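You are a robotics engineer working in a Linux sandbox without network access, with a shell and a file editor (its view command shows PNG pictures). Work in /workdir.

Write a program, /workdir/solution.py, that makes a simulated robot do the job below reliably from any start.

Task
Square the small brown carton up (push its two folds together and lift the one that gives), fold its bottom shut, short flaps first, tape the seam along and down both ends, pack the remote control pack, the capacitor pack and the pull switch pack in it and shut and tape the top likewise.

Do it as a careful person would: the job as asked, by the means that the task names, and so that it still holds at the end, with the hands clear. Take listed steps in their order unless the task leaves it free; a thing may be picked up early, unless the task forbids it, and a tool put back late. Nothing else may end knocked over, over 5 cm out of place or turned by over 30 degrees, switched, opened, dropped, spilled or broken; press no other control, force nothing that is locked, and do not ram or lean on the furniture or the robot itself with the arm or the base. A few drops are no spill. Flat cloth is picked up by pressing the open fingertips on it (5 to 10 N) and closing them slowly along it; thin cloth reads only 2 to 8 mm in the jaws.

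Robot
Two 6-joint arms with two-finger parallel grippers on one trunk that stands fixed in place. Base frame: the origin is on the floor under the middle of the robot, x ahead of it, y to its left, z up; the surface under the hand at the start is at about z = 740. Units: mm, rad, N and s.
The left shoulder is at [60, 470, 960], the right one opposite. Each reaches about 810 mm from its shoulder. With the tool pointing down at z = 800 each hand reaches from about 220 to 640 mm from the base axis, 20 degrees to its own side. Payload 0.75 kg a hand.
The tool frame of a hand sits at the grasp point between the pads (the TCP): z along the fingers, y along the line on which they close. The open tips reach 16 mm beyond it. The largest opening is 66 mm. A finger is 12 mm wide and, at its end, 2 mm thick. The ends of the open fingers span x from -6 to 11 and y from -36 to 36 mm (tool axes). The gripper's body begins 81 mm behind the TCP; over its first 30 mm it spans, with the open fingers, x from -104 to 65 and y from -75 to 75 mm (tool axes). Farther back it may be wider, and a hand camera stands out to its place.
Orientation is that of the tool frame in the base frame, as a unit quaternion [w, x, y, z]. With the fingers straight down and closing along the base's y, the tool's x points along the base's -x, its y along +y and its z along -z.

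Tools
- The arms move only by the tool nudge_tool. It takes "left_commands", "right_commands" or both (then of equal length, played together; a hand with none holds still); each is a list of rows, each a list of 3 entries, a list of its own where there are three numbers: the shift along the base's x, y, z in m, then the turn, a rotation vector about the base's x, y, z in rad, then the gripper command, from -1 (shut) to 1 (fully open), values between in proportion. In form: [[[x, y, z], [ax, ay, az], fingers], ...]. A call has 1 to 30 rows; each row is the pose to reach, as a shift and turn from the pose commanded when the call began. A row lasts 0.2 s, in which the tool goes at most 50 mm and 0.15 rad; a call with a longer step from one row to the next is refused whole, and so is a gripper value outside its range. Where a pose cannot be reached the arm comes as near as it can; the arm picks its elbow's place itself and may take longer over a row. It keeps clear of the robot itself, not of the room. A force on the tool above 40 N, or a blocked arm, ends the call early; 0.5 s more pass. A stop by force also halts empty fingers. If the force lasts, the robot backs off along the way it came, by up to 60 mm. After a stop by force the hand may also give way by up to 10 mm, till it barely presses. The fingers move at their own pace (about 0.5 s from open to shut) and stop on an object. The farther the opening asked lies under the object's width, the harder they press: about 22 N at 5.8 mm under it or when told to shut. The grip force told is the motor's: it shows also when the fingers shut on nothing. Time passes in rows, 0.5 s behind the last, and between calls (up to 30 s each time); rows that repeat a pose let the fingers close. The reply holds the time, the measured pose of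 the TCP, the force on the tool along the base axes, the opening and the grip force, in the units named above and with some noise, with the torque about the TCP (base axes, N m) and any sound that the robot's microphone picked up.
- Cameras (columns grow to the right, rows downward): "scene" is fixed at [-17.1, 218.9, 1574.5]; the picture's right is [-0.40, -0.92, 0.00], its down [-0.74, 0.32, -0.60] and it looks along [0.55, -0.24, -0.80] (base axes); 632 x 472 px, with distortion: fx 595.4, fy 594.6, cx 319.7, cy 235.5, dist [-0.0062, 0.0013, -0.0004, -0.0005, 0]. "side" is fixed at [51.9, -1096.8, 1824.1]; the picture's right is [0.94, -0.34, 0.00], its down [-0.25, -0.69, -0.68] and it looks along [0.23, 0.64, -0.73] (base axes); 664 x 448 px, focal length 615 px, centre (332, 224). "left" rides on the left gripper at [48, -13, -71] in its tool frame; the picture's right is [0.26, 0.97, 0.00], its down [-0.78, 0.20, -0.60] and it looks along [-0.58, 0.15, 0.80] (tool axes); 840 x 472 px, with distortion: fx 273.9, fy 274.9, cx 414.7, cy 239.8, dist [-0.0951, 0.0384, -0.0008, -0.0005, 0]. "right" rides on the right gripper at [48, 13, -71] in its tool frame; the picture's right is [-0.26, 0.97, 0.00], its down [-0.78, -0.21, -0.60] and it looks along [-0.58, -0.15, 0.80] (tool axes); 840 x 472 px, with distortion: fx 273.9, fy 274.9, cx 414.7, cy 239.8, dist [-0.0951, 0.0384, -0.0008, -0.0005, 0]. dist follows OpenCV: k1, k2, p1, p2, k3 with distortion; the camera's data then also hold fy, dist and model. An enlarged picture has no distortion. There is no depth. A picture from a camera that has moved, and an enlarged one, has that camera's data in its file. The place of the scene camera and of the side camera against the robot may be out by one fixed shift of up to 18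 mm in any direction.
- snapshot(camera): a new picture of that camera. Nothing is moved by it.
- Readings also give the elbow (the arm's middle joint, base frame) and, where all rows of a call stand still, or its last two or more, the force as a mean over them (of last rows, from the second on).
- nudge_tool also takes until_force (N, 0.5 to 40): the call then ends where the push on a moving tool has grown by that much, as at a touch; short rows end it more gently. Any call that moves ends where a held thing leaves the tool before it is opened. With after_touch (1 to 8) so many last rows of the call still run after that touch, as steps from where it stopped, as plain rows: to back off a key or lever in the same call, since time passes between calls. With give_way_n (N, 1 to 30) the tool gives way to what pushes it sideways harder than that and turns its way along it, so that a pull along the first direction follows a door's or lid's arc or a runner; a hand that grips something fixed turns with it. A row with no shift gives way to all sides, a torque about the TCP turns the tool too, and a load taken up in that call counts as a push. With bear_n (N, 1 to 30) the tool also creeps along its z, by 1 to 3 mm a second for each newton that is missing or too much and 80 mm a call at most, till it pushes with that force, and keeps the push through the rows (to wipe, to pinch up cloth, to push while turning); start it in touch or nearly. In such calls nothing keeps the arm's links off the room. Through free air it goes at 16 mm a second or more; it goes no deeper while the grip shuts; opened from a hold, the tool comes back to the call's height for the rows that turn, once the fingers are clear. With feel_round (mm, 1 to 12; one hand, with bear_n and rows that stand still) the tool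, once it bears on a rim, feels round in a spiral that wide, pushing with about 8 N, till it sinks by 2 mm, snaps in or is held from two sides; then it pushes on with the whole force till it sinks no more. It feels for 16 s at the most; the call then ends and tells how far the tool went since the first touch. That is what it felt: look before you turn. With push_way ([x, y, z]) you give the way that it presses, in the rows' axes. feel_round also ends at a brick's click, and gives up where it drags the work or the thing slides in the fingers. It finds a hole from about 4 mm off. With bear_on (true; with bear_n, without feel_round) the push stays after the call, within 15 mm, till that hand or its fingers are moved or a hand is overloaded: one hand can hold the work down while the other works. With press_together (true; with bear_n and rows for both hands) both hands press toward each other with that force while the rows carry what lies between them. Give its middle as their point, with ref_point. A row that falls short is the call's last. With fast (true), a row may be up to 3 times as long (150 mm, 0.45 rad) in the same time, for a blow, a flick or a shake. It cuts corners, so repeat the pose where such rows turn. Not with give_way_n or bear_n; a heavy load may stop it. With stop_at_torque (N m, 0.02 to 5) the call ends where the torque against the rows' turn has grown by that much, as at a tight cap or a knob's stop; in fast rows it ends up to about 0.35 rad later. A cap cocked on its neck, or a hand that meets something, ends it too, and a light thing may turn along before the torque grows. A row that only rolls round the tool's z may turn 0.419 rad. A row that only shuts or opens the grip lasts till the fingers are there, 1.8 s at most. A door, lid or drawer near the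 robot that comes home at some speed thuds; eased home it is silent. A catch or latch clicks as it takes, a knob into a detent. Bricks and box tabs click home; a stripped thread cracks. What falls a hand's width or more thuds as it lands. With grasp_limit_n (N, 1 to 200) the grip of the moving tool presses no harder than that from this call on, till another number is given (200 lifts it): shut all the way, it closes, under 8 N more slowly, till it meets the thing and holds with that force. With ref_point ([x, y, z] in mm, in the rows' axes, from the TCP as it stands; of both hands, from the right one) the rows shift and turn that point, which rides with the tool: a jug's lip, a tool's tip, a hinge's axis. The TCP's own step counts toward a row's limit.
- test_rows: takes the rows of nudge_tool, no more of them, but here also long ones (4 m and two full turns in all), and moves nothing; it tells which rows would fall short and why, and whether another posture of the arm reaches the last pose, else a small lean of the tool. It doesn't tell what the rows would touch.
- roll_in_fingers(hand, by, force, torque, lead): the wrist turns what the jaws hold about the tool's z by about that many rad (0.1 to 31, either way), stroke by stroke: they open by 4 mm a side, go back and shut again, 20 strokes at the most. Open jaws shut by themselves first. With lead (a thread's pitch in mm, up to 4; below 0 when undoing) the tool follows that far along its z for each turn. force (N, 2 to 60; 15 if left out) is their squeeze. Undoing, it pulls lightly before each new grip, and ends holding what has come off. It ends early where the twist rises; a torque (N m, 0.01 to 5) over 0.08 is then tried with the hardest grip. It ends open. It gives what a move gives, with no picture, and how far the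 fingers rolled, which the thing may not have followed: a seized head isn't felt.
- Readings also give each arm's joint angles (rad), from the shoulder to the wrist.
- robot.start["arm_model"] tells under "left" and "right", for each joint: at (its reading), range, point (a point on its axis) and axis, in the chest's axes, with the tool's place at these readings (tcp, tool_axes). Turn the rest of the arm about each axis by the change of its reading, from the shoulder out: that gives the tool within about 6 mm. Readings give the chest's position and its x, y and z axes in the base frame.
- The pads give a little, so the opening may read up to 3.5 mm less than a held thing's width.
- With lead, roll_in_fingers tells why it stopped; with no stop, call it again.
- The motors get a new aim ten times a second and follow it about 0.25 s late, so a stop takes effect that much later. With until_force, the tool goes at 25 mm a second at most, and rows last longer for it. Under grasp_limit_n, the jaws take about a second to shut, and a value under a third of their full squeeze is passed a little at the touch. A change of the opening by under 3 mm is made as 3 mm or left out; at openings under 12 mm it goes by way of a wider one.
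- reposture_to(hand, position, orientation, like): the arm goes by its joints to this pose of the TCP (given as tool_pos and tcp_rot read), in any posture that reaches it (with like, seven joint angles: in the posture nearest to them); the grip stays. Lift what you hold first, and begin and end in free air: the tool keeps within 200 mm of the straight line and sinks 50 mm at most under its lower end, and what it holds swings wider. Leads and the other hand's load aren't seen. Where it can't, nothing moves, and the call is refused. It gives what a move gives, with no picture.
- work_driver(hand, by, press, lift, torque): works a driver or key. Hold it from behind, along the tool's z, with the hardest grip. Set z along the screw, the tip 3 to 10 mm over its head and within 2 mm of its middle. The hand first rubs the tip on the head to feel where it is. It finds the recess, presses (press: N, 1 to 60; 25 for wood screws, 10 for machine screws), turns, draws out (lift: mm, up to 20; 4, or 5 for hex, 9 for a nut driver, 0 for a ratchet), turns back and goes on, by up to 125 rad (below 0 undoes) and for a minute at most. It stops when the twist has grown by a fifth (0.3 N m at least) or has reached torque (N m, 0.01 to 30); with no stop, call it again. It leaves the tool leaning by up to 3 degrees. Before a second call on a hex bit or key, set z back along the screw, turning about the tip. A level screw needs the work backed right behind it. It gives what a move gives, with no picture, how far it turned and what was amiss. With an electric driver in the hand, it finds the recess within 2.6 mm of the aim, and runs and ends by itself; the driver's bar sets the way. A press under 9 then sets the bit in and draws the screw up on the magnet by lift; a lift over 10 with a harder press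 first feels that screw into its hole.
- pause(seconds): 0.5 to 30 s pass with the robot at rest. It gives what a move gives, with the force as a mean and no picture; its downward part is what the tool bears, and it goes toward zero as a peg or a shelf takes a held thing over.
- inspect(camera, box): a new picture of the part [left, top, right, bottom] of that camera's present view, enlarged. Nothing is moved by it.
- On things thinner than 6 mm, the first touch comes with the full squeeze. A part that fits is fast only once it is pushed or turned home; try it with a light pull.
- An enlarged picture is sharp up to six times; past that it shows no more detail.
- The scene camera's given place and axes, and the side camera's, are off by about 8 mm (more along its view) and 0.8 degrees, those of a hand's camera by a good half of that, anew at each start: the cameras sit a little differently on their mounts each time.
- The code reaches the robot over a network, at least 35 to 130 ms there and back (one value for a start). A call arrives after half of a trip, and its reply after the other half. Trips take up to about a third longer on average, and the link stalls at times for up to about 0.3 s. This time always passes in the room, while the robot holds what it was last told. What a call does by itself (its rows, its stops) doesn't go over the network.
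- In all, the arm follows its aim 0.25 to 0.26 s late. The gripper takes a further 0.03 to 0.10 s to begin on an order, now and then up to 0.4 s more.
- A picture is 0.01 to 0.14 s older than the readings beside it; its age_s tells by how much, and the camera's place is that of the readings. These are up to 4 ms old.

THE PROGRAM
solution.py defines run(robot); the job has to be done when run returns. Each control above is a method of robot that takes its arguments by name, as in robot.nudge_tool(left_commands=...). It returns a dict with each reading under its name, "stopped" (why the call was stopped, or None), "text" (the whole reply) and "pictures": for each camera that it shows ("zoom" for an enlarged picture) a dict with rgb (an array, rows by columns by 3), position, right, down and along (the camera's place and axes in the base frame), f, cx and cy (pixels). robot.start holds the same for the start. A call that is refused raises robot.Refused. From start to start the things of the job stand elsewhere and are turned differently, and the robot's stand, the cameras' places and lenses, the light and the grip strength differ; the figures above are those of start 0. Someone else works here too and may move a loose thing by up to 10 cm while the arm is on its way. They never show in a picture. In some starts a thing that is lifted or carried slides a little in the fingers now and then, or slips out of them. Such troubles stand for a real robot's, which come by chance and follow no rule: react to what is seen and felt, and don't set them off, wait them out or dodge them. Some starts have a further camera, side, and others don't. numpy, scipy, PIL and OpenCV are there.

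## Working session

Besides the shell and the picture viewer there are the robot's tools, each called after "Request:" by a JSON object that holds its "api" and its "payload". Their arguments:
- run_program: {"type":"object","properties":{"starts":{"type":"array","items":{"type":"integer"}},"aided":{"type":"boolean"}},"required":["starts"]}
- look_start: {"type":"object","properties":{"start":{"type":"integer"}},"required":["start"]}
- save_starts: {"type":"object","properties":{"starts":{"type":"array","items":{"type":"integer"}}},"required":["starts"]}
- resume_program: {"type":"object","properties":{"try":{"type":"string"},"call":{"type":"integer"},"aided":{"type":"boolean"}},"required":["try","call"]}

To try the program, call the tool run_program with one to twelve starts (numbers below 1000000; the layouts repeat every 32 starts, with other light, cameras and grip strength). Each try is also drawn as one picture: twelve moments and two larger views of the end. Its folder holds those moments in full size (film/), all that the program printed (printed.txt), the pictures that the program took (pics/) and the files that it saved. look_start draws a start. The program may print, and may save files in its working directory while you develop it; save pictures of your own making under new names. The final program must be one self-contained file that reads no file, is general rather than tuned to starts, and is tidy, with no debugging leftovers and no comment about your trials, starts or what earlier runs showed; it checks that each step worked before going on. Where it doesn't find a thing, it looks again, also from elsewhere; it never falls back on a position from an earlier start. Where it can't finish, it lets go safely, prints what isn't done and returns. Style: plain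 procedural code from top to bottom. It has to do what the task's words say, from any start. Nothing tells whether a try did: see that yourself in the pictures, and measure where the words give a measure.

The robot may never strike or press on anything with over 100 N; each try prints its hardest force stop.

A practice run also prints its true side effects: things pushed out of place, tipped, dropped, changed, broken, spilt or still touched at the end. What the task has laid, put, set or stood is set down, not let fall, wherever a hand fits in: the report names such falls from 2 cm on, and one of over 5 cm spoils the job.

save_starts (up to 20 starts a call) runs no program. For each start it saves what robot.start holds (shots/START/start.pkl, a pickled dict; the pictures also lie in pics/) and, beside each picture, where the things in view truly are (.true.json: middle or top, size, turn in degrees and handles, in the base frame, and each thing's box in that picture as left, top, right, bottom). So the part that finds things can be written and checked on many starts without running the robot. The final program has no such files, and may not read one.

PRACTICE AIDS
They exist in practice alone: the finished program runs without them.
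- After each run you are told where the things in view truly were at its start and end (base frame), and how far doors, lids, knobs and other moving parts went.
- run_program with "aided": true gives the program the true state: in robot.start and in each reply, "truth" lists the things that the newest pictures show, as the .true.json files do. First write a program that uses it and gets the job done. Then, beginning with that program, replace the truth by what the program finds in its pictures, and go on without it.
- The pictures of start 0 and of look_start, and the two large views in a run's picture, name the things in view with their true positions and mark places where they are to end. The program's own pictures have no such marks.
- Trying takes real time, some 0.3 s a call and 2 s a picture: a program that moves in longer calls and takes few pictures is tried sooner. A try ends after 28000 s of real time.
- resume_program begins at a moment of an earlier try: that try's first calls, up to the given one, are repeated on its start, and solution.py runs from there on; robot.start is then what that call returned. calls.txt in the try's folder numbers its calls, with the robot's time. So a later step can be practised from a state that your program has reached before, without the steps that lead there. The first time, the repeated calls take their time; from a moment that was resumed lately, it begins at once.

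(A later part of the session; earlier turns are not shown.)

```bash
cd /workdir && cat src/p2_vision.py
```

```text
# ---------------------------------------------------------------- pictures
# A colour is a weighting of log R, G and B that is greater on a thing than round it.

LIGHT, BROWN = V(1, 1, 1) / 3, V(2, -1, -1)
CORNERS = grid((-1, 1), (-1, 1), (-1, 1))
HAND_PARTS = [(V(-12, 0, -90), V(32, 80, 18)), (V(-8, 0, -150), V(36, 38, 50)), (V(-80, 0, -120), V(40, 26, 32)),
              (V(38, 0, -78), V(24, 24, 14))]


def project(view, points):
    fx, fy, cx, cy, k1, k2, p1, p2 = view['lens']
    x, y, z = np.moveaxis((points - view['position']) @ view['axes'], -1, 0)
    x, y = x / np.maximum(z, 1), y / np.maximum(z, 1)
    r2 = np.minimum(x * x + y * y, 4.5)
    bend = 1 + k1 * r2 + k2 * r2 * r2
    return np.stack([cx + fx * (x * bend + 2 * p1 * x * y + p2 * (r2 + 2 * x * x)),
                     cy + fy * (y * bend + p1 * (r2 + 2 * y * y) + 2 * p2 * x * y)], -1)


def sample(image, pixels):
    """The image's values at these pixels; nan outside it."""
    flat = pixels.reshape(-1, 2).astype(np.float32)
    rows = np.vstack([flat, np.zeros((512 - len(flat) % 512, 2), np.float32)]).reshape(-1, 512, 2)
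    values = cv2.remap(image, rows, None, cv2.INTER_LINEAR, borderValue=np.nan)
    return values.ravel()[:len(flat)].reshape(pixels.shape[:-1])


def camera_pose(h, read, offset, mount):
    p, R = tool(h, read + offset)
    return p + R @ mount[0], R @ mount[1]


def finger_points(sign, opening):
    """Points, in tool axes, that span the blade and the root of a finger."""
    blade = [(x, sign * (opening / 2 + y), 17 - d) for d in np.linspace(0, 70, 8)
             for x in (-2 - .36 * d, 8.5 + .2 * d) for y in (.1 * d - 1, 3.5 + .42 * d)]
    root = grid(np.linspace(-30, 22, 5), sign * (opening / 2 + np.linspace(7, 36, 4)), np.linspace(-75, -36, 5))
    return [np.array(blade), root]


def robot_mask(view):
    """Where the arms, and what they hold, hide the room in a picture."""
    mask = np.zeros(view['rgb'].shape[:2], np.uint8)
    for h, arm in ARM.items():
        parts = finger_points(1, arm['opening']) + finger_points(-1, arm['opening']) + arm['holds']
        links = []
        if h != view['name']:
            parts = parts + [middle + CORNERS * half for middle, half in HAND_PARTS]
            shoulder, _, elbow, wrist = forward(h, arm['read'] + arm['offset'])[3][:4]
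            links = [np.vstack([a + (b - a) * u + CORNERS * 42 for u in np.linspace(0, 1, 6)])
                     for a, b in ((shoulder, elbow), (elbow, wrist))]
        for points in [arm['p'] + part @ arm['R'].T for part in parts] + links:
            points = points[(points - view['position']) @ view['axes'][:, 2] > 8]
            if len(points) > 2:
                cv2.fillConvexPoly(mask, cv2.convexHull(project(view, points).clip(-4000, 4000).astype(np.int32)), 1)
    return cv2.dilate(mask, np.ones((7, 7), np.uint8)) > 0


def view_of(name, picture):
    """A picture with its camera where, as far as is known, it truly is."""
    axes = np.column_stack([picture[k] for k in ('right', 'down', 'along')])
    view = dict(name=name, rgb=picture['rgb'], position=V(*picture['position']), axes=axes, features={},
                lens=(picture['f'], picture.get('fy', picture['f']), picture['cx'], picture['cy'],
                      *picture.get('dist', (0, 0, 0, 0))[:4]))
    if name in HANDS:
        arm = ARM[name]
        if 'told_mount' not in arm:
            arm['mount'] = arm['told_mount'] = (view['position'] - arm['p']) @ arm['R'], arm['R'].T @ axes
        R = axes @ arm['told_mount'][1].T
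        view['read'] = inverse_near(name, view['position'] - R @ arm['told_mount'][0], R, arm['read'])
        view['position'], view['axes'] = camera_pose(name, view['read'], arm['offset'], arm['mount'])
    view['hidden'] = robot_mask(view)
    return view


def snapshot(name):
    return view_of(name, call('snapshot', camera=name)['pictures'][name])


def feature(view, colour, blur=1.0):
    """How much of a colour each pixel has; nan where the robot hides it."""
    key = (*colour, blur)
    if key not in view['features']:
        image = np.log(view['rgb'] + np.float32(12)) @ np.float32(colour)
        view['features'][key] = np.where(view['hidden'], np.float32('nan'), cv2.GaussianBlur(image, (0, 0), blur))
    return view['features'][key]


# ---------------------------------------------------------------- fitting shapes to edges
# A shape is a set of blocks: (middles, axes, half sizes). Its outline in a view is a set of short
# pieces: (block, [start, end, a point toward the inside] in its axes, whether the room lies behind).

EDGE_SIDES = np.array([np.insert(side, k, 0) for k in range(3) for side in grid((-1, 1), (-1, 1))])
EDGE_WAYS = 1 - np.abs(EDGE_SIDES)


def moved(shape, R, about, to):
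    middles, axes, halves = shape
    return to + (middles - about) @ R.T, R @ axes, halves


def piece_points(shape, pieces):
    block, local = pieces[:2]
    return shape[0][block, None] + local @ shape[1][block].transpose(0, 2, 1)


def outline(view, shape, length=22):
    middles, axes, halves = shape
    eyes = np.einsum('nij,ni->nj', axes, view['position'] - middles)
    on_rim = np.sum(EDGE_SIDES * eyes[:, None] > halves[:, None], 2) == 1
    block, edge = np.nonzero(on_rim & (halves @ EDGE_WAYS.T > 4))
    way, middle = EDGE_WAYS[edge], EDGE_SIDES[edge] * halves[block]
    inward = np.cross(way, eyes[block] - middle)
    inward *= (-np.sign(np.sum(inward * middle, 1)) / norm(inward, axis=1))[:, None]
    half = np.sum(way * halves[block], 1) - 2
    count = np.maximum(1, np.round(2 * half / length)).astype(int)
    k = np.repeat(np.arange(len(count)), count)
    cuts = (np.arange(len(k)) - (np.cumsum(count) - count)[k])[:, None] + (0, 1, .5)
    local = middle[k, None] + ((2 * cuts / count[k, None] - 1) * half[k, None])[..., None] * way[k, None]
    local[:, 2] += inward[k]
    block = block[k]
    start, end, inside = piece_points(shape, (block, local)).transpose(1, 0, 2)
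    rays = start + end - inside - view['position']
    distance = norm(rays, axis=1)
    steps = np.einsum('nij,mi->mnj', axes, rays / distance[:, None]) + 1e-9
    t0, t1 = (-halves - eyes) / steps, (halves - eyes) / steps
    enter, leave = np.minimum(t0, t1).max(2), np.maximum(t0, t1).min(2)
    behind = np.where((enter < leave) & (leave > 0), enter, np.inf).min(1) - distance
    seen = behind > 4.5
    return block[seen], local[seen], np.isinf(behind[seen])


def piece_pixels(view, shape, pieces):
    """Both ends of each piece in the picture, and its normal toward the inside."""
    start, end, inside = project(view, piece_points(shape, pieces)).transpose(1, 0, 2)
    normal = (end - start)[:, ::-1] * (1, -1)
    normal *= np.sign(np.sum(normal * (inside - (start + end) / 2), 1))[:, None]
    return start, end, normal / (norm(normal, axis=1)[:, None] + 1e-9)


def edge_profiles(view, shape, pieces, colour, reach, loose):
    """How strong a step lies at each half pixel across each piece.

    Against the room that is a step into the colour; one in brightness alone counts by the share `loose`.
    """
    start, end, normal = piece_pixels(view, shape, pieces)
    across = np.arange(-reach - 1.5, reach + 1.6, .5)
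    along = start[:, None] + (end - start)[:, None] * np.linspace(0, 1, 8)[:, None]
    pixels = along[:, None] + (across[:, None] * normal[:, None])[:, :, None]
    tone, light = (sample(feature(view, c), pixels).mean(2) for c in (colour, LIGHT))
    tone, light = tone[:, 6:] - tone[:, :-6], light[:, 6:] - light[:, :-6]
    tone = np.maximum(tone + np.minimum(tone, loose * np.abs(light)).clip(0), loose * np.abs(light) - .03)
    strength = np.where(pieces[2][:, None], tone, np.maximum(light, -.6 * light))
    strength[norm(end - start, axis=1) < 4] = np.nan
    return across[3:-3], strength, (start + end) / 2, normal


def find_edges(view, shape, pieces, colour, reach, loose):
    """The picture's edges within `reach` pixels of the pieces, and how many pieces were in sight."""
    across, strength, middle, normal = edge_profiles(view, shape, pieces, colour, reach + 1, loose)
    in_sight = np.isfinite(strength[:, len(across) // 2])
    before, here, after = strength[:, :-2], strength[:, 1:-1], strength[:, 2:]
    peaks = np.where((here >= before) & (here > after) & (here > .08), here, 0)
    rank = np.tanh(peaks / .3) * np.exp(-.5 * (across[1:-1] / reach) ** 2)
    found = np.flatnonzero(in_sight & (rank.max(1) > 0))
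    at = found, rank[found].argmax(1)
    offset = across[1:-1][at[1]] + .25 * (after[at] - before[at]) / (2 * here[at] - before[at] - after[at])
    return dict(view=view, pieces=tuple(part[found] for part in pieces), normal=normal[found], in_sight=in_sight.sum(),
                pixel=middle[found] + offset[:, None] * normal[found], weight=np.tanh(here[at] / .25))


def misses(edges, shape):
    middles = piece_points(shape, edges['pieces'])[:, :2].mean(1)
    return np.sum((project(edges['view'], middles) - edges['pixel']) * edges['normal'], 1)


def solve(all_edges, model, start, prior, spread, tolerance):
    """The parameters for which model(parameters, view) lies on the edges found; stray ones count little."""
    def residuals(x):
        parts = [(x - prior) / spread]
        for edges in all_edges:
            miss = misses(edges, model(x, edges['view'])) / tolerance
            parts.append(edges['weight'] * miss / (1 + miss * miss) ** .4)
        return np.concatenate(parts)
    return least_squares(residuals, start, x_scale=spread, ftol=1e-3, max_nfev=15).x


def refine(views, model, prior, spread, colour, reaches, pieces=outline, loose=0):
    """Fits a model to ever nearer edges. Gives its parameters and the share of its outline that is met."""
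    x = prior
    for reach in reaches:
        shapes = [(view, model(x, view)) for view in views]
        all_edges = [find_edges(view, shape, pieces(view, shape), colour, reach, loose) for view, shape in shapes]
        x = solve(all_edges, model, x, prior, spread, reach / 2.5)
    met = sum(np.sum(np.abs(misses(edges, model(x, edges['view']))) < 2.5) for edges in all_edges)
    return x, met / (sum(edges['in_sight'] for edges in all_edges) + 4), all_edges


def search(views, shape, about, colour, span, swing_by, step=8):
    """The shift (x, y) and turn on the table that lay a shape's outline best on its colour's borders."""
    shifts = grid(*[np.arange(-(span // step), span // step + 1) * step] * 2, [0])
    size = norm((shape[0] - about)[:, :2], axis=1).max() + shape[2].max()
    turns = np.linspace(-swing_by, swing_by, 1 + 2 * int(np.ceil(np.radians(swing_by) * size / step / 1.5)))
    scores = np.zeros((len(turns), len(shifts)))
    for view in views:
        blur = step * view['lens'][0] / norm(about - view['position']) / 2.5
        image = feature(view, colour, round(max(1, blur)))
        for row, by in zip(scores, turns):
            turned = moved(shape, rz(by), about, about)
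            pieces = outline(view, turned, 30)
            start, end, inside = piece_points(turned, pieces)[pieces[2]].transpose(1, 0, 2)
            middle = (start + end) / 2
            inner, outer = (sample(image, project(view, middle + (inside - middle) * d + shifts[:, None]))
                            for d in (.8 * step, -.8 * step))
            row += np.nansum(np.tanh((inner - outer) / .12), 1)
    best = np.unravel_index(scores.argmax(), scores.shape)
    return V(*shifts[best[1]][:2], turns[best[0]])


# ---------------------------------------------------------------- the carton
# Its axes: u along the long walls, v across, w along the tube. `square` is the angle at its folds.
# Flaps go round from a long one, at the +w end first; 0 is in line with the wall, 90 is shut.

LONG, WIDE, BOARD = 220.0, 150.0, 3.5
LONG_FLAPS, SHORT_FLAPS = [4, 6], [5, 7]    # in a state's `fit`: x, y, yaw, square and the four flaps


def carton_blocks(square, flaps):
    u, v = X, heading(square)
    middles, axes, halves = [], [], []
    for i, (along, across) in enumerate(((u, v), (-v, u), (-u, -v), (v, -u))):
        length, apart, hinge, flap = (LONG, WIDE, 50.5, 76.8) if i % 2 == 0 else (WIDE, LONG, 47.5, 75)
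        out = V(-along[1], along[0], 0)
        wall = across * apart / 2 + out * BOARD / 2
        middles.append(wall)
        axes.append([along, out, Z])
        halves.append((length / 2, BOARD / 2, hinge))
        for end, angle in ((1, flaps[i]), (-1, flaps[i + 4])):
            way = Z * end * cosd(angle) - out * sind(angle)
            middles.append(wall + Z * end * hinge + way * flap / 2)
            axes.append([along, Z * end * sind(angle) + out * cosd(angle), way])
            halves.append((length / 2 - 2, BOARD / 2, flap / 2))
    return np.array(middles), np.array(axes).transpose(0, 2, 1), np.array(halves)


def carton_at(x, y, yaw, square=90, flaps=(0, 0, 0, 0), standing=False, other_end=0):
    """A state of the carton. yaw is that of its long walls, counted toward the left.

    It lies on a long wall with `flaps` toward the robot, or stands with them on top.
    """
    height = (52.3 if other_end else 126) if standing else BOARD + WIDE / 2 * sind(square)
    middle, along = V(x, y, TABLE + height), heading(yaw)
    axes = rz(yaw + 180) @ turn(X, 0 if standing else 90)
    return dict(fit=V(x, y, yaw, square, *flaps), kind=(standing, other_end), middle=middle, yaw=yaw, along=along,
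                across=np.cross(Z, along), square=square, flaps=V(*flaps),
                shape=moved(carton_blocks(square, [*flaps] + [other_end] * 4), axes, O, middle))


def carton_like(carton, fit):
    return carton_at(*fit[:4], fit[4:], *carton['kind'])


def support(views, carton, reach, hinge=None):
    """By how many pieces the carton's outline is more met than missed; those that show on a hinge are left out."""
    total = 0
    for view in views:
        pieces = outline(view, carton['shape'])
        _, strength, pixels, _ = edge_profiles(view, carton['shape'], pieces, BROWN, reach, .5)
        if hinge is not None:
            strength = strength[norm(pixels[:, None] - project(view, hinge), axis=2).min(1) > 7]
        total += np.nansum(np.tanh(strength.max(1).clip(0) / .2) - .55)
    return total


def best_flap(views, carton, flap, angles, likely):
    """The carton with one flap at the angle that the views bear out best; in doubt, the likely one."""
    middle, axes, half = (part[3 * flap - 11] for part in carton['shape'])
    hinge = middle + grid(np.linspace(-half[0], half[0], 60), [0], [-half[2]]) @ axes.T
    return max((altered(carton, flap, angle) for angle in angles),
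               key=lambda other: support(views, other, 2.5, hinge) - min(abs(other['fit'][flap] - likely) / 10, 3))


def altered(carton, where, value):
    fit = carton['fit'].copy()
    fit[where] = value
    return carton_like(carton, fit)


def fit_carton(views, guesses):
    """The state of the carton, sought round guesses at it, and the share of its outline that the views bear out."""
    def refined(carton, reaches):
        fit, met, _ = refine(views, lambda x, view: carton_like(carton, x)['shape'], carton['fit'],
                             V(8, 8, 4, 4, 5, 5, 5, 5), BROWN, reaches, loose=.4)
        return carton_like(carton, fit), met
    options = []
    for guess in guesses:
        may_shear = guess['square'] > 10 and guess['kind'][1] == 0 and guess['flaps'][0] < 70
        for shear, span in ((0, 16), (0, 120), (-12, 120), (12, 120))[:4 if may_shear else 2]:
            carton = altered(guess, 3, guess['square'] + shear)
            place = carton['fit'][:3] + search(views, carton['shape'], carton['middle'], BROWN, span, 8 + span / 8)
            options.append(altered(carton, slice(3), place))
    options = sorted(options, key=lambda carton: -support(views, carton, 5))[:3]
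    carton = max((refined(carton, (8, 4))[0] for carton in options), key=lambda carton: support(views, carton, 2))
    guessed = np.array([guess['fit'] for guess in guesses if guess['kind'] == carton['kind']])
    for flap in LONG_FLAPS + SHORT_FLAPS:
        if np.ptp(guessed[:, flap]) > 0 and (flap in LONG_FLAPS or carton['fit'][LONG_FLAPS].min() < 30):
            angles = np.arange(guessed[:, flap].min() - 10, min(guessed[:, flap].max() + 11, 91), 5)
            carton = best_flap(views, carton, flap, angles, guessed[0, flap])
    return refined(carton, (4, 3))


# ---------------------------------------------------------------- the packs, the tape gun and the table
# The gun's axes: along its handle to the nose, to the side that the roll is on, along the roll's axle.

GUN = 'tape gun'
PACKS = {'remote control pack': V(125, 50, 30), 'capacitor pack': V(75, 52, 38), 'pull switch pack': V(85, 46, 34)}
COLOURS = {'remote control pack': V(-.6, .5, .1), 'capacitor pack': V(.1, .4, -.5), 'pull switch pack': V(.6, -.75, .15),
           GUN: V(.6, -.35, -.25)}
PACK_TONE = .1       # by which a pack's colour stands out at the least
GUN_MIDDLE = 29.0    # over the table, when it lies


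def blocks(*parts):
    """A shape from (middle, turn about z, half sizes) of each block."""
    middles, turns, halves = zip(*parts)
    return np.array(middles, float), np.array([rz(by) for by in turns]), np.array(halves, float)


GUN_HANDLE = ((-88, -16.5, 0), 0, (65, 10, 15))
GUN_BULK = blocks(GUN_HANDLE, ((35, 9, 0), 0, (54, 54, 29)), ((112, -34, 0), 0, (42, 29, 29)))
# What shows red of it when it lies on its side plate, as it should, and when that plate is on top.
GUN_REDS = (blocks(GUN_HANDLE, *[((35, 9, 0), by, (53.3, 14.3, 24)) for by in range(0, 180, 30)]),
            blocks(((-99, -16.5, 8), 0, (54, 10, 15)), ((35, 34, 0), 0, (36, 12, 24)),
                   *[(V(35, 9, 0) + heading(by) * 42, by, (11.3, 14.3, 24)) for by in range(30, 151, 30)]))


def size_of(name, place):
    return PACKS[name][[0, 2, 1]] if place[3] else PACKS[name]


def thing_at(name, place, whole=False):
    """The shape of a pack or of the gun that lies on the table at (x, y, yaw, whether it is rolled over)."""
    if name == GUN:
        return moved(GUN_BULK if whole else GUN_REDS[int(place[3])], rz(place[2]) @ turn(X, 180 * place[3]), O,
                     V(*place[:2], TABLE + GUN_MIDDLE))
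    half = size_of(name, place) / 2
    return blocks((V(*place[:2], TABLE + half[2]), place[2], half))


def coloured_spot(views, name, middle, span):
    """The spot within `span` (x, y) of a point that has most of a pack's colour, and by how much it stands out."""
    axes = [np.arange(-half, half + 1, 4) for half in span]
    points = middle + grid(*axes, [0])
    tones = np.ma.masked_invalid([sample(feature(view, COLOURS[name]), project(view, points)) for view in views])
    tones = np.ma.median(tones - np.median(np.r_[0, tones.compressed()]), 0).filled(0)
    tones = cv2.GaussianBlur(tones.reshape(len(axes[0]), -1), (0, 0), 3.5, borderType=cv2.BORDER_CONSTANT)
    return points[tones.argmax()], tones.max()


def fit_thing(name, views, guess, span, swing_by, sides=(0,)):
    """Where a thing lies, sought that far round a guess; None if the views do not show it."""
    def fit(side):
        x = V(*guess[:3])
        for step, far, by in ((10 if name == GUN else 6, span, swing_by), (4, 14, 14)):
            x += search(views, thing_at(name, (*x, side)), V(*x[:2], TABLE), COLOURS[name], far, by, step)
        x, met, _ = refine(views, lambda x, view: thing_at(name, (*x, side)), x, V(5, 5, 5), COLOURS[name], (5, 3),
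                           lambda view, shape: outline(view, shape, 22 if name == GUN else 14))
        return met - .15 * side * (name != GUN), (*x, side)
    if name != GUN:
        spot, strength = coloured_spot(views, name, V(*guess[:2], TABLE + PACKS[name][2]), (span + 70, span + 70))
        if strength < PACK_TONE:
            return None
        guess, span = (*spot[:2], guess[2]), PACKS[name][0] / 2
    met, place = max(fit(side) for side in sides)
    return V(*place) if met > (.42 if name == GUN else .3) else None


def shows_pack(view, carton, name):
    """Whether the pack's colour shows inside the open carton, which stands across before the robot."""
    return coloured_spot([view], name, carton['middle'] - Z * 12, (64, 100))[1] > PACK_TONE


def taped_points(views, carton, points):
    """At which of these points of the shut carton's middle line a view shows the tape."""
    across = points[:, None] + V(-6, 6, -54, 54)[:, None] * carton['across']
    tones = np.array([sample(feature(view, BROWN), project(view, across)) for view in views])
    return np.any(tones[..., :2].min(2) - np.fmin(tones[..., 2], tones[..., 3]) > .25, 0)


def table_edge(views):
    """The x at which the table begins, before the robot; its edge may run a little aslant."""
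    lines, ys = grid(np.arange(120, 330, 3), np.linspace(-.12, .12, 13)), np.linspace(-300, 300, 13)
    points = (lines[:, :1] + lines[:, 1:] * ys)[..., None] * X + ys[:, None] * Y + TABLE * Z
    light = np.array([[sample(feature(view, LIGHT), project(view, points + X * d)) for view in views] for d in (-3, 3)])
    x, slant = lines[np.nansum(np.tanh(light[1] - light[0]), (0, 2)).argmax()]
    return x + 150 * abs(slant)


# ---------------------------------------------------------------- calibration
# The cameras sit loosely and the joints read falsely by some degrees. The open fingers show where a
# hand camera sits; the flat carton, seen from several sides, shows the joints' offsets.

OFFSET_SPREAD = np.radians([.8, .4, .5, 2, 1, 2])


def finger_outline(view, shape):
    """The straight outer, inner and end edges of the open fingers, as pieces in tool axes."""
    outer, inner = np.linspace(3, 35, 6)[:, None], np.linspace(4, 50, 7)[:, None]
    edges = ((V(8, 36.2, 16) + outer * V(.204, .42, -1), -X), (V(-1.6, 33, 16) + inner * V(-.36, .098, -1), Y),
             (np.array([(6.5, 33, 16.2), (0, 33, 16.2)]), Y - Z))
    local = np.array([np.array([a, b, (a + b) / 2 + inward]) * (1, sign, 1)
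                      for sign in (-1, 1) for points, inward in edges for a, b in zip(points, points[1:])])
    return np.zeros(len(local), int), local, np.ones(len(local), bool)


def shaken(shape, x, view):
    """A shape as it shows when the camera is off by a shift x[:3] and a turn x[3:6]."""
    return moved(shape, rotvec(np.radians(x[3:6])), view['position'], view['position'] + x[:3])


def fit_mount(h, views):
    """Finds where a hand's camera sits, from the dark fingers before the brightest of its pictures."""
    position, axes = ARM[h]['told_mount']
    rgb = np.max([view['rgb'] for view in views], 0).clip(70)
    view = dict(views[0], rgb=rgb, position=position, axes=axes, hidden=False, features={})
    hand = O[None], np.eye(3)[None], None
    start, end, inside = finger_outline(view, hand)[1].transpose(1, 0, 2)
    shifts, middle = grid(*[np.arange(-15, 15.1, 1.5)] * 3), (start + end) / 2
    inner, outer = (sample(feature(view, LIGHT, 2), project(view, middle + (inside - middle) * d + shifts[:, None]))
                    for d in (1.5, -1.5))
    prior = np.r_[shifts[np.nansum(np.tanh((outer - inner) / .5), 1).argmax()], O]
    x, met, _ = refine([view], lambda x, view: shaken(hand, x, view), prior, V(5, 5, 5, .2, .2, .2), -LIGHT,
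                       (6, 3, 1.5), finger_outline)
    if met < .6:
        raise RuntimeError('the %s camera does not show its fingers' % h)
    middles, turned, _ = shaken(hand, x, view)
    ARM[h]['mount'] = (position - middles[0]) @ turned[0], turned[0].T @ axes


def flat_carton(x):
    return carton_at(*x[:3], 2)['shape']


def sight_flat_carton(view, guess, rough):
    """The flat carton's edges in a view whose camera may be well off (rough) or a little; None if unclear."""
    if rough:
        guess = guess + search([view], flat_carton(guess), V(*guess[:2], TABLE), BROWN, 64, 12)
    shape = flat_carton(guess)
    spread, reaches = (V(15, 15, 10, 2.5, 2.5, 2.5), (12, 8, 4, 2)) if rough else (V(2, 2, 2, .3, .3, .3), (3, 2))
    _, met, edges = refine([view], lambda x, view: shaken(shape, x, view), np.zeros(6), spread, BROWN, reaches)
    view['features'].clear()
    return edges[0] if met > .5 and len(edges[0]['pixel']) > 18 else None


def fit_offsets(sightings, guess):
    """Sets both arms' joint offsets so that all sightings agree; gives the carton's place."""
    def model(x, view):
        h = view['name']
        position, axes = camera_pose(h, view['read'], x[3:].reshape(2, 6)[HANDS.index(h)], ARM[h]['mount'])
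        return moved(flat, view['axes'] @ axes.T @ rz(x[2]), (position - V(*x[:2], 0)) @ rz(x[2]), view['position'])
    flat = flat_carton(O)
    x = prior = np.r_[guess, np.zeros(12)]
    for tolerance in (30, 3):
        x = solve(sightings, model, x, prior, np.r_[50, 50, 10, OFFSET_SPREAD, OFFSET_SPREAD], tolerance)
    for h, offset in zip(HANDS, x[3:].reshape(2, 6)):
        set_aim(h, ARM[h]['aim'] + offset - ARM[h]['offset'], offset=offset)
        ARM[h]['p'], ARM[h]['R'] = tool(h, ARM[h]['read'] + offset)
    return x[:3]


def place_views(views):
    for view in views:
        h = view['name']
        view['position'], view['axes'] = camera_pose(h, view['read'], ARM[h]['offset'], ARM[h]['mount'])


def calibrate_from(views, guess):
    """Calibrates on these views of the flat carton; gives its place, or None if they do not agree."""
    for h in HANDS:
        fit_mount(h, [view for view in views if view['name'] == h])
    for rough in (True, True, False, False):
        place_views(views)
        sightings = [edges for view in views if (edges := sight_flat_carton(view, guess, rough))]
        if min(sum(edges['view']['name'] == h for edges in sightings) for h in HANDS) < (3 if rough else 5):
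            return None
        guess = fit_offsets(sightings, guess)
    place_views(views)
    return guess
```

```bash
cd /workdir && cat src/p3_steps.py
```

```text
# ---------------------------------------------------------------- looking

# Where a camera goes to see the flat carton: x, y toward its own side, z, its picture's up, wrist flipped.
CALIBRATION_POSES = [(362, 227, 1062, 158, False), (238, 22, 1117, 177, False), (279, -38, 1111, 12, False),
                     (490, 187, 1107, -39, False), (350, 210, 960, 100, False), (426, 190, 1023, 71, True),
                     (297, 50, 1057, 8, True), (330, 300, 1110, 90, False)]
BENCH = V(380, 20, TABLE)


def aim_camera(h, eye, target, up, above=18):
    """The tool pose that puts the hand's camera at `eye` with the target above its axis, clear of the fingers."""
    position, axes = ARM[h]['mount']
    R = frame(target - eye, -up) @ turn(X, -above) @ axes.T
    return eye - R @ position, R


def look_from(h, eye, target, up, flipped=False):
    """A list of the view from there; it is empty if the arm does not get there."""
    try:
        swing(h, *drawn_in(h, *aim_camera(h, eye, target, up)), grip=1, flipped=flipped)
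    except STATE['troubles']:
        return []
    return [snapshot(h)]


def park(h):
    swing(h, *aim_camera(h, V(330, SIDE[h] * 360, 1110), BENCH, Z), grip=1)


def survey():
    """Calibrates on the flat carton and finds it, the gun, the packs and the table's edge; False if it can't."""
    for h in HANDS:
        park(h)
    views = []
    for h in HANDS:
        for x, y, z, up, flipped in CALIBRATION_POSES:
            views += look_from(h, V(x, SIDE[h] * y, z), BENCH, heading(-SIDE[h] * up), flipped)
        park(h)
    place = V(*BENCH[:2], 90)
    place = calibrate_from(views, place + search(views[:2] + views[-2:], flat_carton(place), BENCH, BROWN, 200, 45, 14))
    if place is None:
        return False
    STATE.update(carton=carton_at(*place, 2), guesses=[], edge=table_edge(views[::3]), things={})
    for name in (GUN, *PACKS):
        guess, span, swing_by = ((400, 350, 0, 0), 200, 60) if name == GUN else ((550, -150, 90, 0), 280, 90)
        near = [view for view in views if (view['name'] == 'left') == (name == GUN)]
        STATE['things'][name] = fit_thing(name, near, guess, span, swing_by)
        if STATE['things'][name] is None:
            find_thing(name, guess, span)
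    return True


def find_thing(name, guess, span):
    """Looks for a pack or the gun on the table, from one place after another."""
    target, views = V(*guess[:2], TABLE + 20), []
    near, far = HANDS if name == GUN else HANDS[::-1]
    for h, back, aside, up in ((near, 110, 40, -X), (near, 60, 120, Z), (near, 170, 100, -X), (near, -60, 120, Z),
                               (far, 60, 120, Z), (far, -60, 200, Z)):
        eye = V(np.clip(target[0] - back, 290, 520), SIDE[h] * max(SIDE[h] * target[1] + aside, 120), 1100)
        views += look_from(h, eye, target, up)
        if len(views) > 1:
            place = fit_thing(name, views[-2:], guess, span, 180 if name == GUN else 90, (0, 1))
            if place is not None:
                STATE['things'][name] = place
                return place
    raise RuntimeError('the %s is not to be seen' % name)


def expect(*cartons):
    """Notes states that the carton may be in after what is about to be done, the likeliest first."""
    STATE['guesses'] = [*cartons, *STATE['guesses'], STATE['carton']][:4]


def see_carton(hands=HANDS):
    """The carton's state; it is looked at anew if it has been touched since the last look."""
    if not STATE['guesses']:
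        return STATE['carton']
    views, fits, target = [], [], STATE['guesses'][0]['middle']
    for eye, enough in (((330, 300, 1120), .6), ((430, 270, 1130), .6), ((290, 380, 1060), .55), ((360, 200, 1150), .48)):
        views = views[-2:] + [view for h in hands for view in look_from(h, V(1, SIDE[h], 1) * eye, target, Z)]
        if len(views) > 1:
            fits.append(fit_carton(views, STATE['guesses']))
            carton, met = max(fits, key=lambda fit: fit[1])
            if met > enough:
                STATE.update(carton=carton, guesses=[])
                return carton
    raise RuntimeError('the carton is not to be made out')


# ---------------------------------------------------------------- choosing places

def hand_points(p, R, grip=1, push=None):
    opening = 33 * (grip + 1)
    body = [middle + grid(*[np.linspace(-1, 1, 6)] * 3) * half for middle, half in HAND_PARTS]
    return p + np.vstack(finger_points(1, opening) + finger_points(-1, opening) + body) @ R.T


def clearance(points, shapes):
    middles, axes, halves = (np.concatenate(part) for part in zip(*shapes))
    outside = np.abs(np.einsum('pnj,njk->pnk', points[:, None] - middles, axes)) - halves
    return (norm(outside.clip(0), axis=2) + outside.max(2).clip(None, 0)).min(initial=100)


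def obstacles(but=None):
    return [thing_at(name, place, True) for name, place in STATE['things'].items() if name != but]


def turning_place():
    """Where the carton, flat or being turned over, and the hands on it keep clear of all else."""
    poses = fold_tips(carton_at(0, OPENING_SHIFT, 90, 2), 2, 0, 0)
    for tipped, roll, out, up in ((0, 0, 0, 20), (0, 90, 30, 25), (-45, 45, 30, 25), (-90, 0, 30, 25)):
        poses += clamp(carton_at(0, 0, 90), tipped, roll, out, up, gap=20)
    footprint = grid(np.linspace(-127, 127 + OPENING_DRIFT, 9), np.linspace(-185, 185, 13) + OPENING_SHIFT, [TABLE + 5])
    points = np.vstack([hand_points(*pose) for pose in poses] + [footprint])
    points = points[points[:, 2] < TABLE + 80]

    def merit(place):
        return -sum(max(0, 16 - clearance(points + place, [other])) ** 2 for other in others) - norm(place - 350 * X)
    others = obstacles()
    return max(grid(np.arange(max(305, STATE['edge'] + 75), 386, 5), np.arange(-130, 41, 10), [0]), key=merit)[:2]


def taping_place(carton):
    """Where the carton, its seam slanting from the left arm to the right, leaves room to take the gun.

    Once it stands on its taped bottom it is so low that the gun's nose must also keep off the robot's stand.
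    """
    def merit(place):
        shape = carton_at(*place, 90, (45, 90, 45, 90), *carton['kind'])['shape']
        return min(clearance(hand, [shape]), 18) + place[1] / 4
    hand = np.vstack([hand_points(*gun_grasp(STATE['things'][GUN], up)) for up in (0, 40, 80)])
    x, y, yaw = (354, 0, 42) if carton['kind'][1] else (333, 20, 41)
    return max((V(max(x - d / 3, STATE['edge'] + 95), y - d, yaw - d / 8) for d in range(0, 36, 5)), key=merit)


def is_at(carton, place, within=15, turned=6):
    return norm(carton['fit'][:2] - place[:2]) < within and abs(carton['yaw'] - place[2]) < turned


def approach(poses, flipped=False):
    """Brings both hands, one after the other, to their poses in free air."""
    for h, (p, R, grip, *_) in zip(HANDS, poses):
        try:
            swing(h, *drawn_in(h, p, R), grip, flipped)
        except STATE['robot'].Refused:
            swing(h, *drawn_in(h, p + V(0, SIDE[h] * 70, 70), R), grip, flipped)
            go(h, drawn_in(h, p, R))


def withdraw(up, outward=0):
    both([(*drawn_in(h, ARM[h]['aim_p'] + V(0, SIDE[h] * outward, up), ARM[h]['aim_R']), None, O) for h in HANDS])


# ---------------------------------------------------------------- squaring up

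FRONT_CORNER = V(-1.6, 0, 16.2)    # of the shut fingers' end, when the tool leans
OPENING_SHIFT = 80                 # how far to the right the carton's middle goes as it is opened
OPENING_DRIFT = 20                 # and how far from the robot


def slide_flat(carton, place):
    """Slides the flat carton to (x, y, yaw) under two fingertips."""
    def tips(x, up, push):
        out = [heading(x[2]) * SIDE[h] for h in HANDS]
        return [(V(*x[:2], TABLE + 10 + up) + d * 120 - lean(-d, 10) @ TIP, lean(-d, 10), -1, push) for d in out]
    start = carton['fit'][:3]
    pull = np.r_[place[:2] - start[:2], 0] / max(norm(place[:2] - start[:2]) / 3.5, 5)
    approach(tips(start, 80, O))
    both(tips(start, 12, O), step=20)
    settle(*HANDS)
    expect(carton_at(*place, 2))
    both(tips(start, 0, O), tips(start, 0, -Z * 9), step=5, dwell=1)
    both(*[tips(start + (place - start) * u, 0, pull - Z * 9) for u in np.linspace(0, 1, 6)], step=10, dwell=1)
    both(tips(place, 0, -Z * 5), tips(place, 5, O), tips(place, 60, O), step=12)


def fold_tips(carton, square, tipped, squeeze, lift=0):
    """Fingertips at the carton's two folds, once it is opened to `square` and tipped up about its right foot."""
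    def travel(angle):
        return WIDE * (1 - cosd(angle) - np.interp(angle, (32, 85), (.152, 0))) * (angle > 32)
    u, wall = -carton['along'], square - tipped
    foot = V(*carton['fit'][:2], TABLE) + u * (LONG - WIDE * cosd(carton['square'])) / 2
    foot = foot + u * (travel(wall) - travel(carton['square']))
    low_fold = foot + LONG * (Z * sind(tipped) - u * cosd(tipped))
    high_fold = foot + WIDE * (u * cosd(wall) + Z * sind(wall))
    diagonal, skin = unit(high_fold - low_fold), u * BOARD * sind(wall)
    by = np.interp(square, (48, 85, 135), (21, 51, 56))
    left = low_fold - skin + Z * (lift + 9.6 * sind(by) + np.interp(square, (20, 45), (-1.5, 3)))
    left_push = squeeze * diagonal * (1, 1, tipped > 0) - Z * np.interp(square, (6, 32), (7, 0)) * (lift == 0)
    right = high_fold + skin + Z * (lift - min(square / 4, 10 + tipped / 5, 14))
    RL, RR = lean(u, by), lean(-u, np.interp(square, (10, 60, 85, 110, 140), (11, 4, 4, 12, 30)))
    return [(left - RL @ FRONT_CORNER, RL, -1, left_push), (right - RR @ FRONT_CORNER, RR, -1, -squeeze * diagonal)]


def open_carton(carton, attempt):
    """Pushes the folds together, lifts the one that gives and bends the walls past square, so that they stay."""
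    def apart(poses, left, right):
        return [(p + carton['along'] * by, *rest) for (p, *rest), by in zip(poses, (left, -right))]

    def fold_gap(key):
        return norm(np.subtract(*[ARM[h][key + 'p'] + ARM[h][key + 'R'] @ FRONT_CORNER for h in HANDS]))
    start = carton['square']
    approach(apart(fold_tips(carton, start, 0, 0, 70), 10, 12))
    both(apart(fold_tips(carton, start, 0, 0, 10), 7, 10), step=20)
    settle(*HANDS)
    opened = carton['fit'][:2] - carton['along'][:2] * OPENING_SHIFT
    expect(carton_at(*opened, carton['yaw'], 84), carton_at(*opened, carton['yaw'], 50), altered(carton, 3, 18))
    both(apart(fold_tips(carton, start, 0, 0), 7, 10), step=4, dwell=1)
    carton = carton_at(*(carton['middle'] + carton['along'] * 7)[:2], carton['yaw'], start)
    squeezes = (2, 6, 12, 20, 32, 45, 58, 72, 85), np.array((22, 22, 21, 17, 14, 11, 9, 8, 7))
    first = np.interp(start, *squeezes) * (1 + .15 * attempt)
    go('right', apart(fold_tips(carton, start, 0, 4), 0, -4)[1], step=5)
    both(*[fold_tips(carton, start, 0, first * share) for share in (.3, .6, .85, 1)], step=4, dwell=1)
    for angles in ((6, 12, 20, 32), (45, 58), (72, 85)):
        way = [fold_tips(carton, a, 0, min(first, np.interp(a, *squeezes) + 3 * attempt * (a < 25)))
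               for a in angles if a > start]
        if way:
            both(*way, step=7, dwell=1)
            if start < 30 and angles[0] < 60 and abs(fold_gap('') - fold_gap('aim_')) > 16:
                raise RuntimeError('the fold did not give')
    both(*[fold_tips(carton, 85 + tipped, tipped, 6) for tipped in (0, 10, 20, 30, 40, 51)], step=12)
    wait(10)
    both(*[fold_tips(carton, 95 + .8 * tipped, tipped, tipped / 10) for tipped in (50, 40, 30, 20, 10, 0)], step=12)
    both(apart(fold_tips(carton, 95, 0, 0, 10), 40, 45), apart(fold_tips(carton, 95, 0, 0, 120), 60, 70), step=20)


# ---------------------------------------------------------------- turning and moving the carton

def clamp(carton, tipped, roll, out, up, squeeze=0, gap=0, lift=0):
    """Both hands on the short walls, with the carton's near end tipped up by that much from lying.

    The fingertips are `out` and `up` from the walls' middles, as the carton lies.
    """
    away, along, upward = (rz(carton['yaw'] - 90) @ ry(tipped)).T
    height = 78 * cosd(tipped) + (127 if tipped > 0 else -54) * sind(tipped) + lift
    back = rz(carton['yaw'] - 90) @ ry(roll) @ Z
    poses = []
    for h in HANDS:
        inward = -SIDE[h] * along
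        R = turn(np.cross(Z, inward), 6) @ frame(inward, np.cross(back, inward))
        tip = V(*carton['fit'][:2], TABLE + height) - inward * (113.3 + gap) + away * out + upward * up
        poses.append((tip - R @ TIP, R, .2, inward * squeeze))
    return poses


def quarter_turn(carton, start, end, roll, out, up, result):
    """Rolls the carton, held by its short walls, over one edge."""
    def hands(tipped, *more):
        return clamp(carton, tipped, roll + tipped - start, out, up, *more)
    approach(hands(start, 0, 30, 120), flipped=True)
    both(hands(start, 0, 20), spin=.14)
    settle(*HANDS)
    expect(result)
    both(hands(start), hands(start, 8), step=6, dwell=1)
    both(hands(start, 8, 0, 12), step=6)
    both(*[hands(tipped, 8, 0, 12) for tipped in np.linspace(start, end, 9)], step=15, spin=.1)
    both(hands(end, 8), hands(end), hands(end, 0, 20, 5), step=6)
    both(hands(end, 0, 50, 130))


def shove(carton, place):
    """Moves the standing carton to (x, y, yaw) between the open fingers, at two of its corners."""
    def cage(x, up, gap):
        t, poses = heading(x[2]), []
        for h in HANDS:
            out = SIDE[h] * unit(t + np.cross(Z, t))
            corner = V(*x[:2], carton['middle'][2] + 19 + up) + SIDE[h] * (t * 113.3 + np.cross(Z, t) * 78.3)
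            poses.append((corner - out * (27 - gap) - lean(-out, 20) @ TIP, lean(-out, 20), 1, O))
        return poses
    start = carton['fit'][:3]
    end = place + V(0, 0, np.clip(place[2] - start[2], -5, 5))
    approach(cage(start, 85, 15))
    settle(*HANDS)
    expect(altered(carton, slice(3), place))
    both(cage(start, 0, 15), *[cage(start + (end - start) * u, 0, 0) for u in np.linspace(0, 1, 7)], step=12, dwell=1)
    both(cage(place, 0, 15), cage(place, 85, 15), step=20)


def drag(carton, place):
    """Moves the standing carton to (x, y, yaw) by its two short flaps."""
    def pinch(x, up, grip):
        t, poses = heading(x[2]), []
        for h in HANDS:
            out, angle = SIDE[h] * t, carton['flaps'][2 + SIDE[h]]
            by, aside = (32, 20) if h == 'left' else (10, 0)
            R = turn(t, -by) @ frame(out * sind(angle - 3) - Z * cosd(angle - 3), t)
            hinge = V(*x[:2], carton['middle'][2] + 47.5) + out * 111.7 + np.cross(Z, t) * aside
            poses.append((hinge + 42 * (Z * cosd(angle) - out * sind(angle)) + Z * up, R, grip))
        return poses
    start = carton['fit'][:3]
    approach(pinch(start, 100, .3))
    both(pinch(start, 55, .3))
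    settle(*HANDS)
    expect(altered(carton, slice(3), place))
    both(pinch(start, 0, .3), step=15)
    both(pinch(start, 0, -1), dwell=1, grasp_limit_n=200)
    both(*[pinch(start + (place - start) * u, 1, -1) for u in np.linspace(0, 1, 7)], step=10, spin=.06, dwell=1)
    both(pinch(place, 1, .3), dwell=1)
    both(pinch(place, 55, .3))
    withdraw(55)


# ---------------------------------------------------------------- flaps

def flap_point(carton, h, long, angle, radius, off):
    """A point `off` outside a flap on that hand's side, `radius` from its hinge, and the flap's outward normal."""
    out = SIDE[h] * carton['across' if long else 'along']
    hinge = carton['middle'] + (out * 76.6 + Z * 50.5 if long else out * 110 + Z * 47.5)
    normal = Z * sind(angle) + out * cosd(angle)
    return hinge + radius * (Z * cosd(angle) - out * sind(angle)) + off * normal, normal


def fold_short_flaps(carton, attempt):
    """Folds both short flaps well past shut and holds them, so that they spring back no farther than shut."""
    def tips(angle, radius, off, push):
        poses = []
        for h in HANDS:
            point, normal = flap_point(carton, h, False, max(angle, carton['flaps'][2 + SIDE[h]] - 4), radius, 3 + off)
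            R = lean(-SIDE[h] * carton['along'], 15, -90)
            point, R = point - R[:, 0] * 12, turn(np.cross(R[:, 0], Z), -7) @ R
            poses.append((point - R @ TIP, R, -1, -push * normal))
        return poses

    def radius(angle):
        return np.interp(max(angle, carton['fit'][SHORT_FLAPS].max()), (10, 30, 60, 100), (58, 55, 48, 42))
    before = tips(-20, radius(0), 22, 0)
    approach([(p + Z * 70, *rest) for p, *rest in before])
    both(before)
    settle(*HANDS)
    expect(altered(carton, SHORT_FLAPS, 84))
    both(*[tips(a, radius(a), 0, push) for a, push in ((0, 0), (5, 2), (10, 4), (20, 4), (30, 4), (45, 4))], step=3.5)
    both(*[tips(a, radius(a), 0, 4) for a in (60, 80, 100, 120, 135, 146)], step=7)
    wait(14 + 8 * attempt)
    both(*[tips(a, 42, 0, 0) for a in np.linspace(146, 60, 5)], tips(60, 45, 30, 0), step=15)
    withdraw(85)


def spread_long_flaps(carton):
    """Bends both long flaps out and down, so that a hand gets into the carton."""
    def tips(angle, radius=52, off=0, push=0):
        poses = []
        for h in HANDS:
            point, normal = flap_point(carton, h, True, min(angle, carton['flaps'][1 + SIDE[h]]), radius, -4 - off)
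            R = lean(-SIDE[h] * carton['along'], 35)
            poses.append((point - R @ TIP, R, -1, push * normal))
        return poses
    before = tips(20, off=14)
    approach([(p + Z * 75, *rest) for p, *rest in before])
    settle(*HANDS)
    expect(altered(carton, LONG_FLAPS, -77))
    both(before, step=15)
    both(*[tips(-a, push=min(7, a / 8)) for a in range(0, 121, 15)], step=8)
    wait(6)
    both(*[tips(-a, off=off) for a, off in ((100, 0), (80, 5), (60, 10), (40, 20))], step=15)
    withdraw(70, 40)


def holding_pose(carton, up=0, press=0, back=0, opening=66, roll=0):
    """The right hand with a fingertip on each long flap, near the far end."""
    d = rz(52) @ carton['along']
    R = turn(d, roll) @ lean(d, 40, 180)
    tip = carton['middle'] + carton['along'] * 80 - carton['across'] * 21 + Z * (55.5 + up)
    return tip - R @ V(0, opening / 2, 16), R, opening / 33 - 1, -Z * press - carton['along'] * back


def fold_long_flaps(carton):
    """Folds both long flaps shut; the right hand takes both over and stays, holding them down."""
    def tips(angle, off=0, push=0):
        poses = []
        for h in HANDS:
            now = max(angle, carton['flaps'][1 + SIDE[h]])
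            more, face = np.interp(now, (-45, 0), (14, 0)), max(now, -35)
            point, normal = flap_point(carton, h, True, face, 55, off + 4 - SIDE[h])
            point += flap_point(carton, h, True, now, 76, 3)[0] - flap_point(carton, h, True, face, 76, 3)[0]
            R = (lean(rz(-135) @ carton['along'], 42 + more) if h == 'left' else
                 lean(rz(52) @ carton['along'], 40 + more, 180))
            poses.append((point + carton['along'] * 80 - R @ TIP, R, -1, -push * normal))
        return poses
    start = carton['fit'][LONG_FLAPS].min()
    before = tips(start, 25)
    approach([(p + Z * 70, *rest) for p, *rest in before])
    both(before)
    settle(*HANDS)
    expect(altered(carton, slice(4, 8), 90), altered(carton, LONG_FLAPS, 45))
    schedule = (-65, 3), (-50, 4), (-35, 4), (-20, 5), (0, 5), (5, 6), (15, 9), (30, 9), (45, 8), (60, 8), (75, 9), (90, 11)
    both(tips(start), *[tips(a, 0, push) for a, push in schedule if a > start], step=5.5)
    go('right', *[holding_pose(carton, 2, 9, 0, opening, 12) for opening in np.linspace(0, 66, 12)])
    go('right', holding_pose(carton, 0, 20), spin=.05, dwell=1)
    away = ARM['left']['aim_p'] + carton['across'] * 60 + carton['along'] * 30 + Z * 110
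    go('left', tips(90, 10)[0], (away,), step=20)
```

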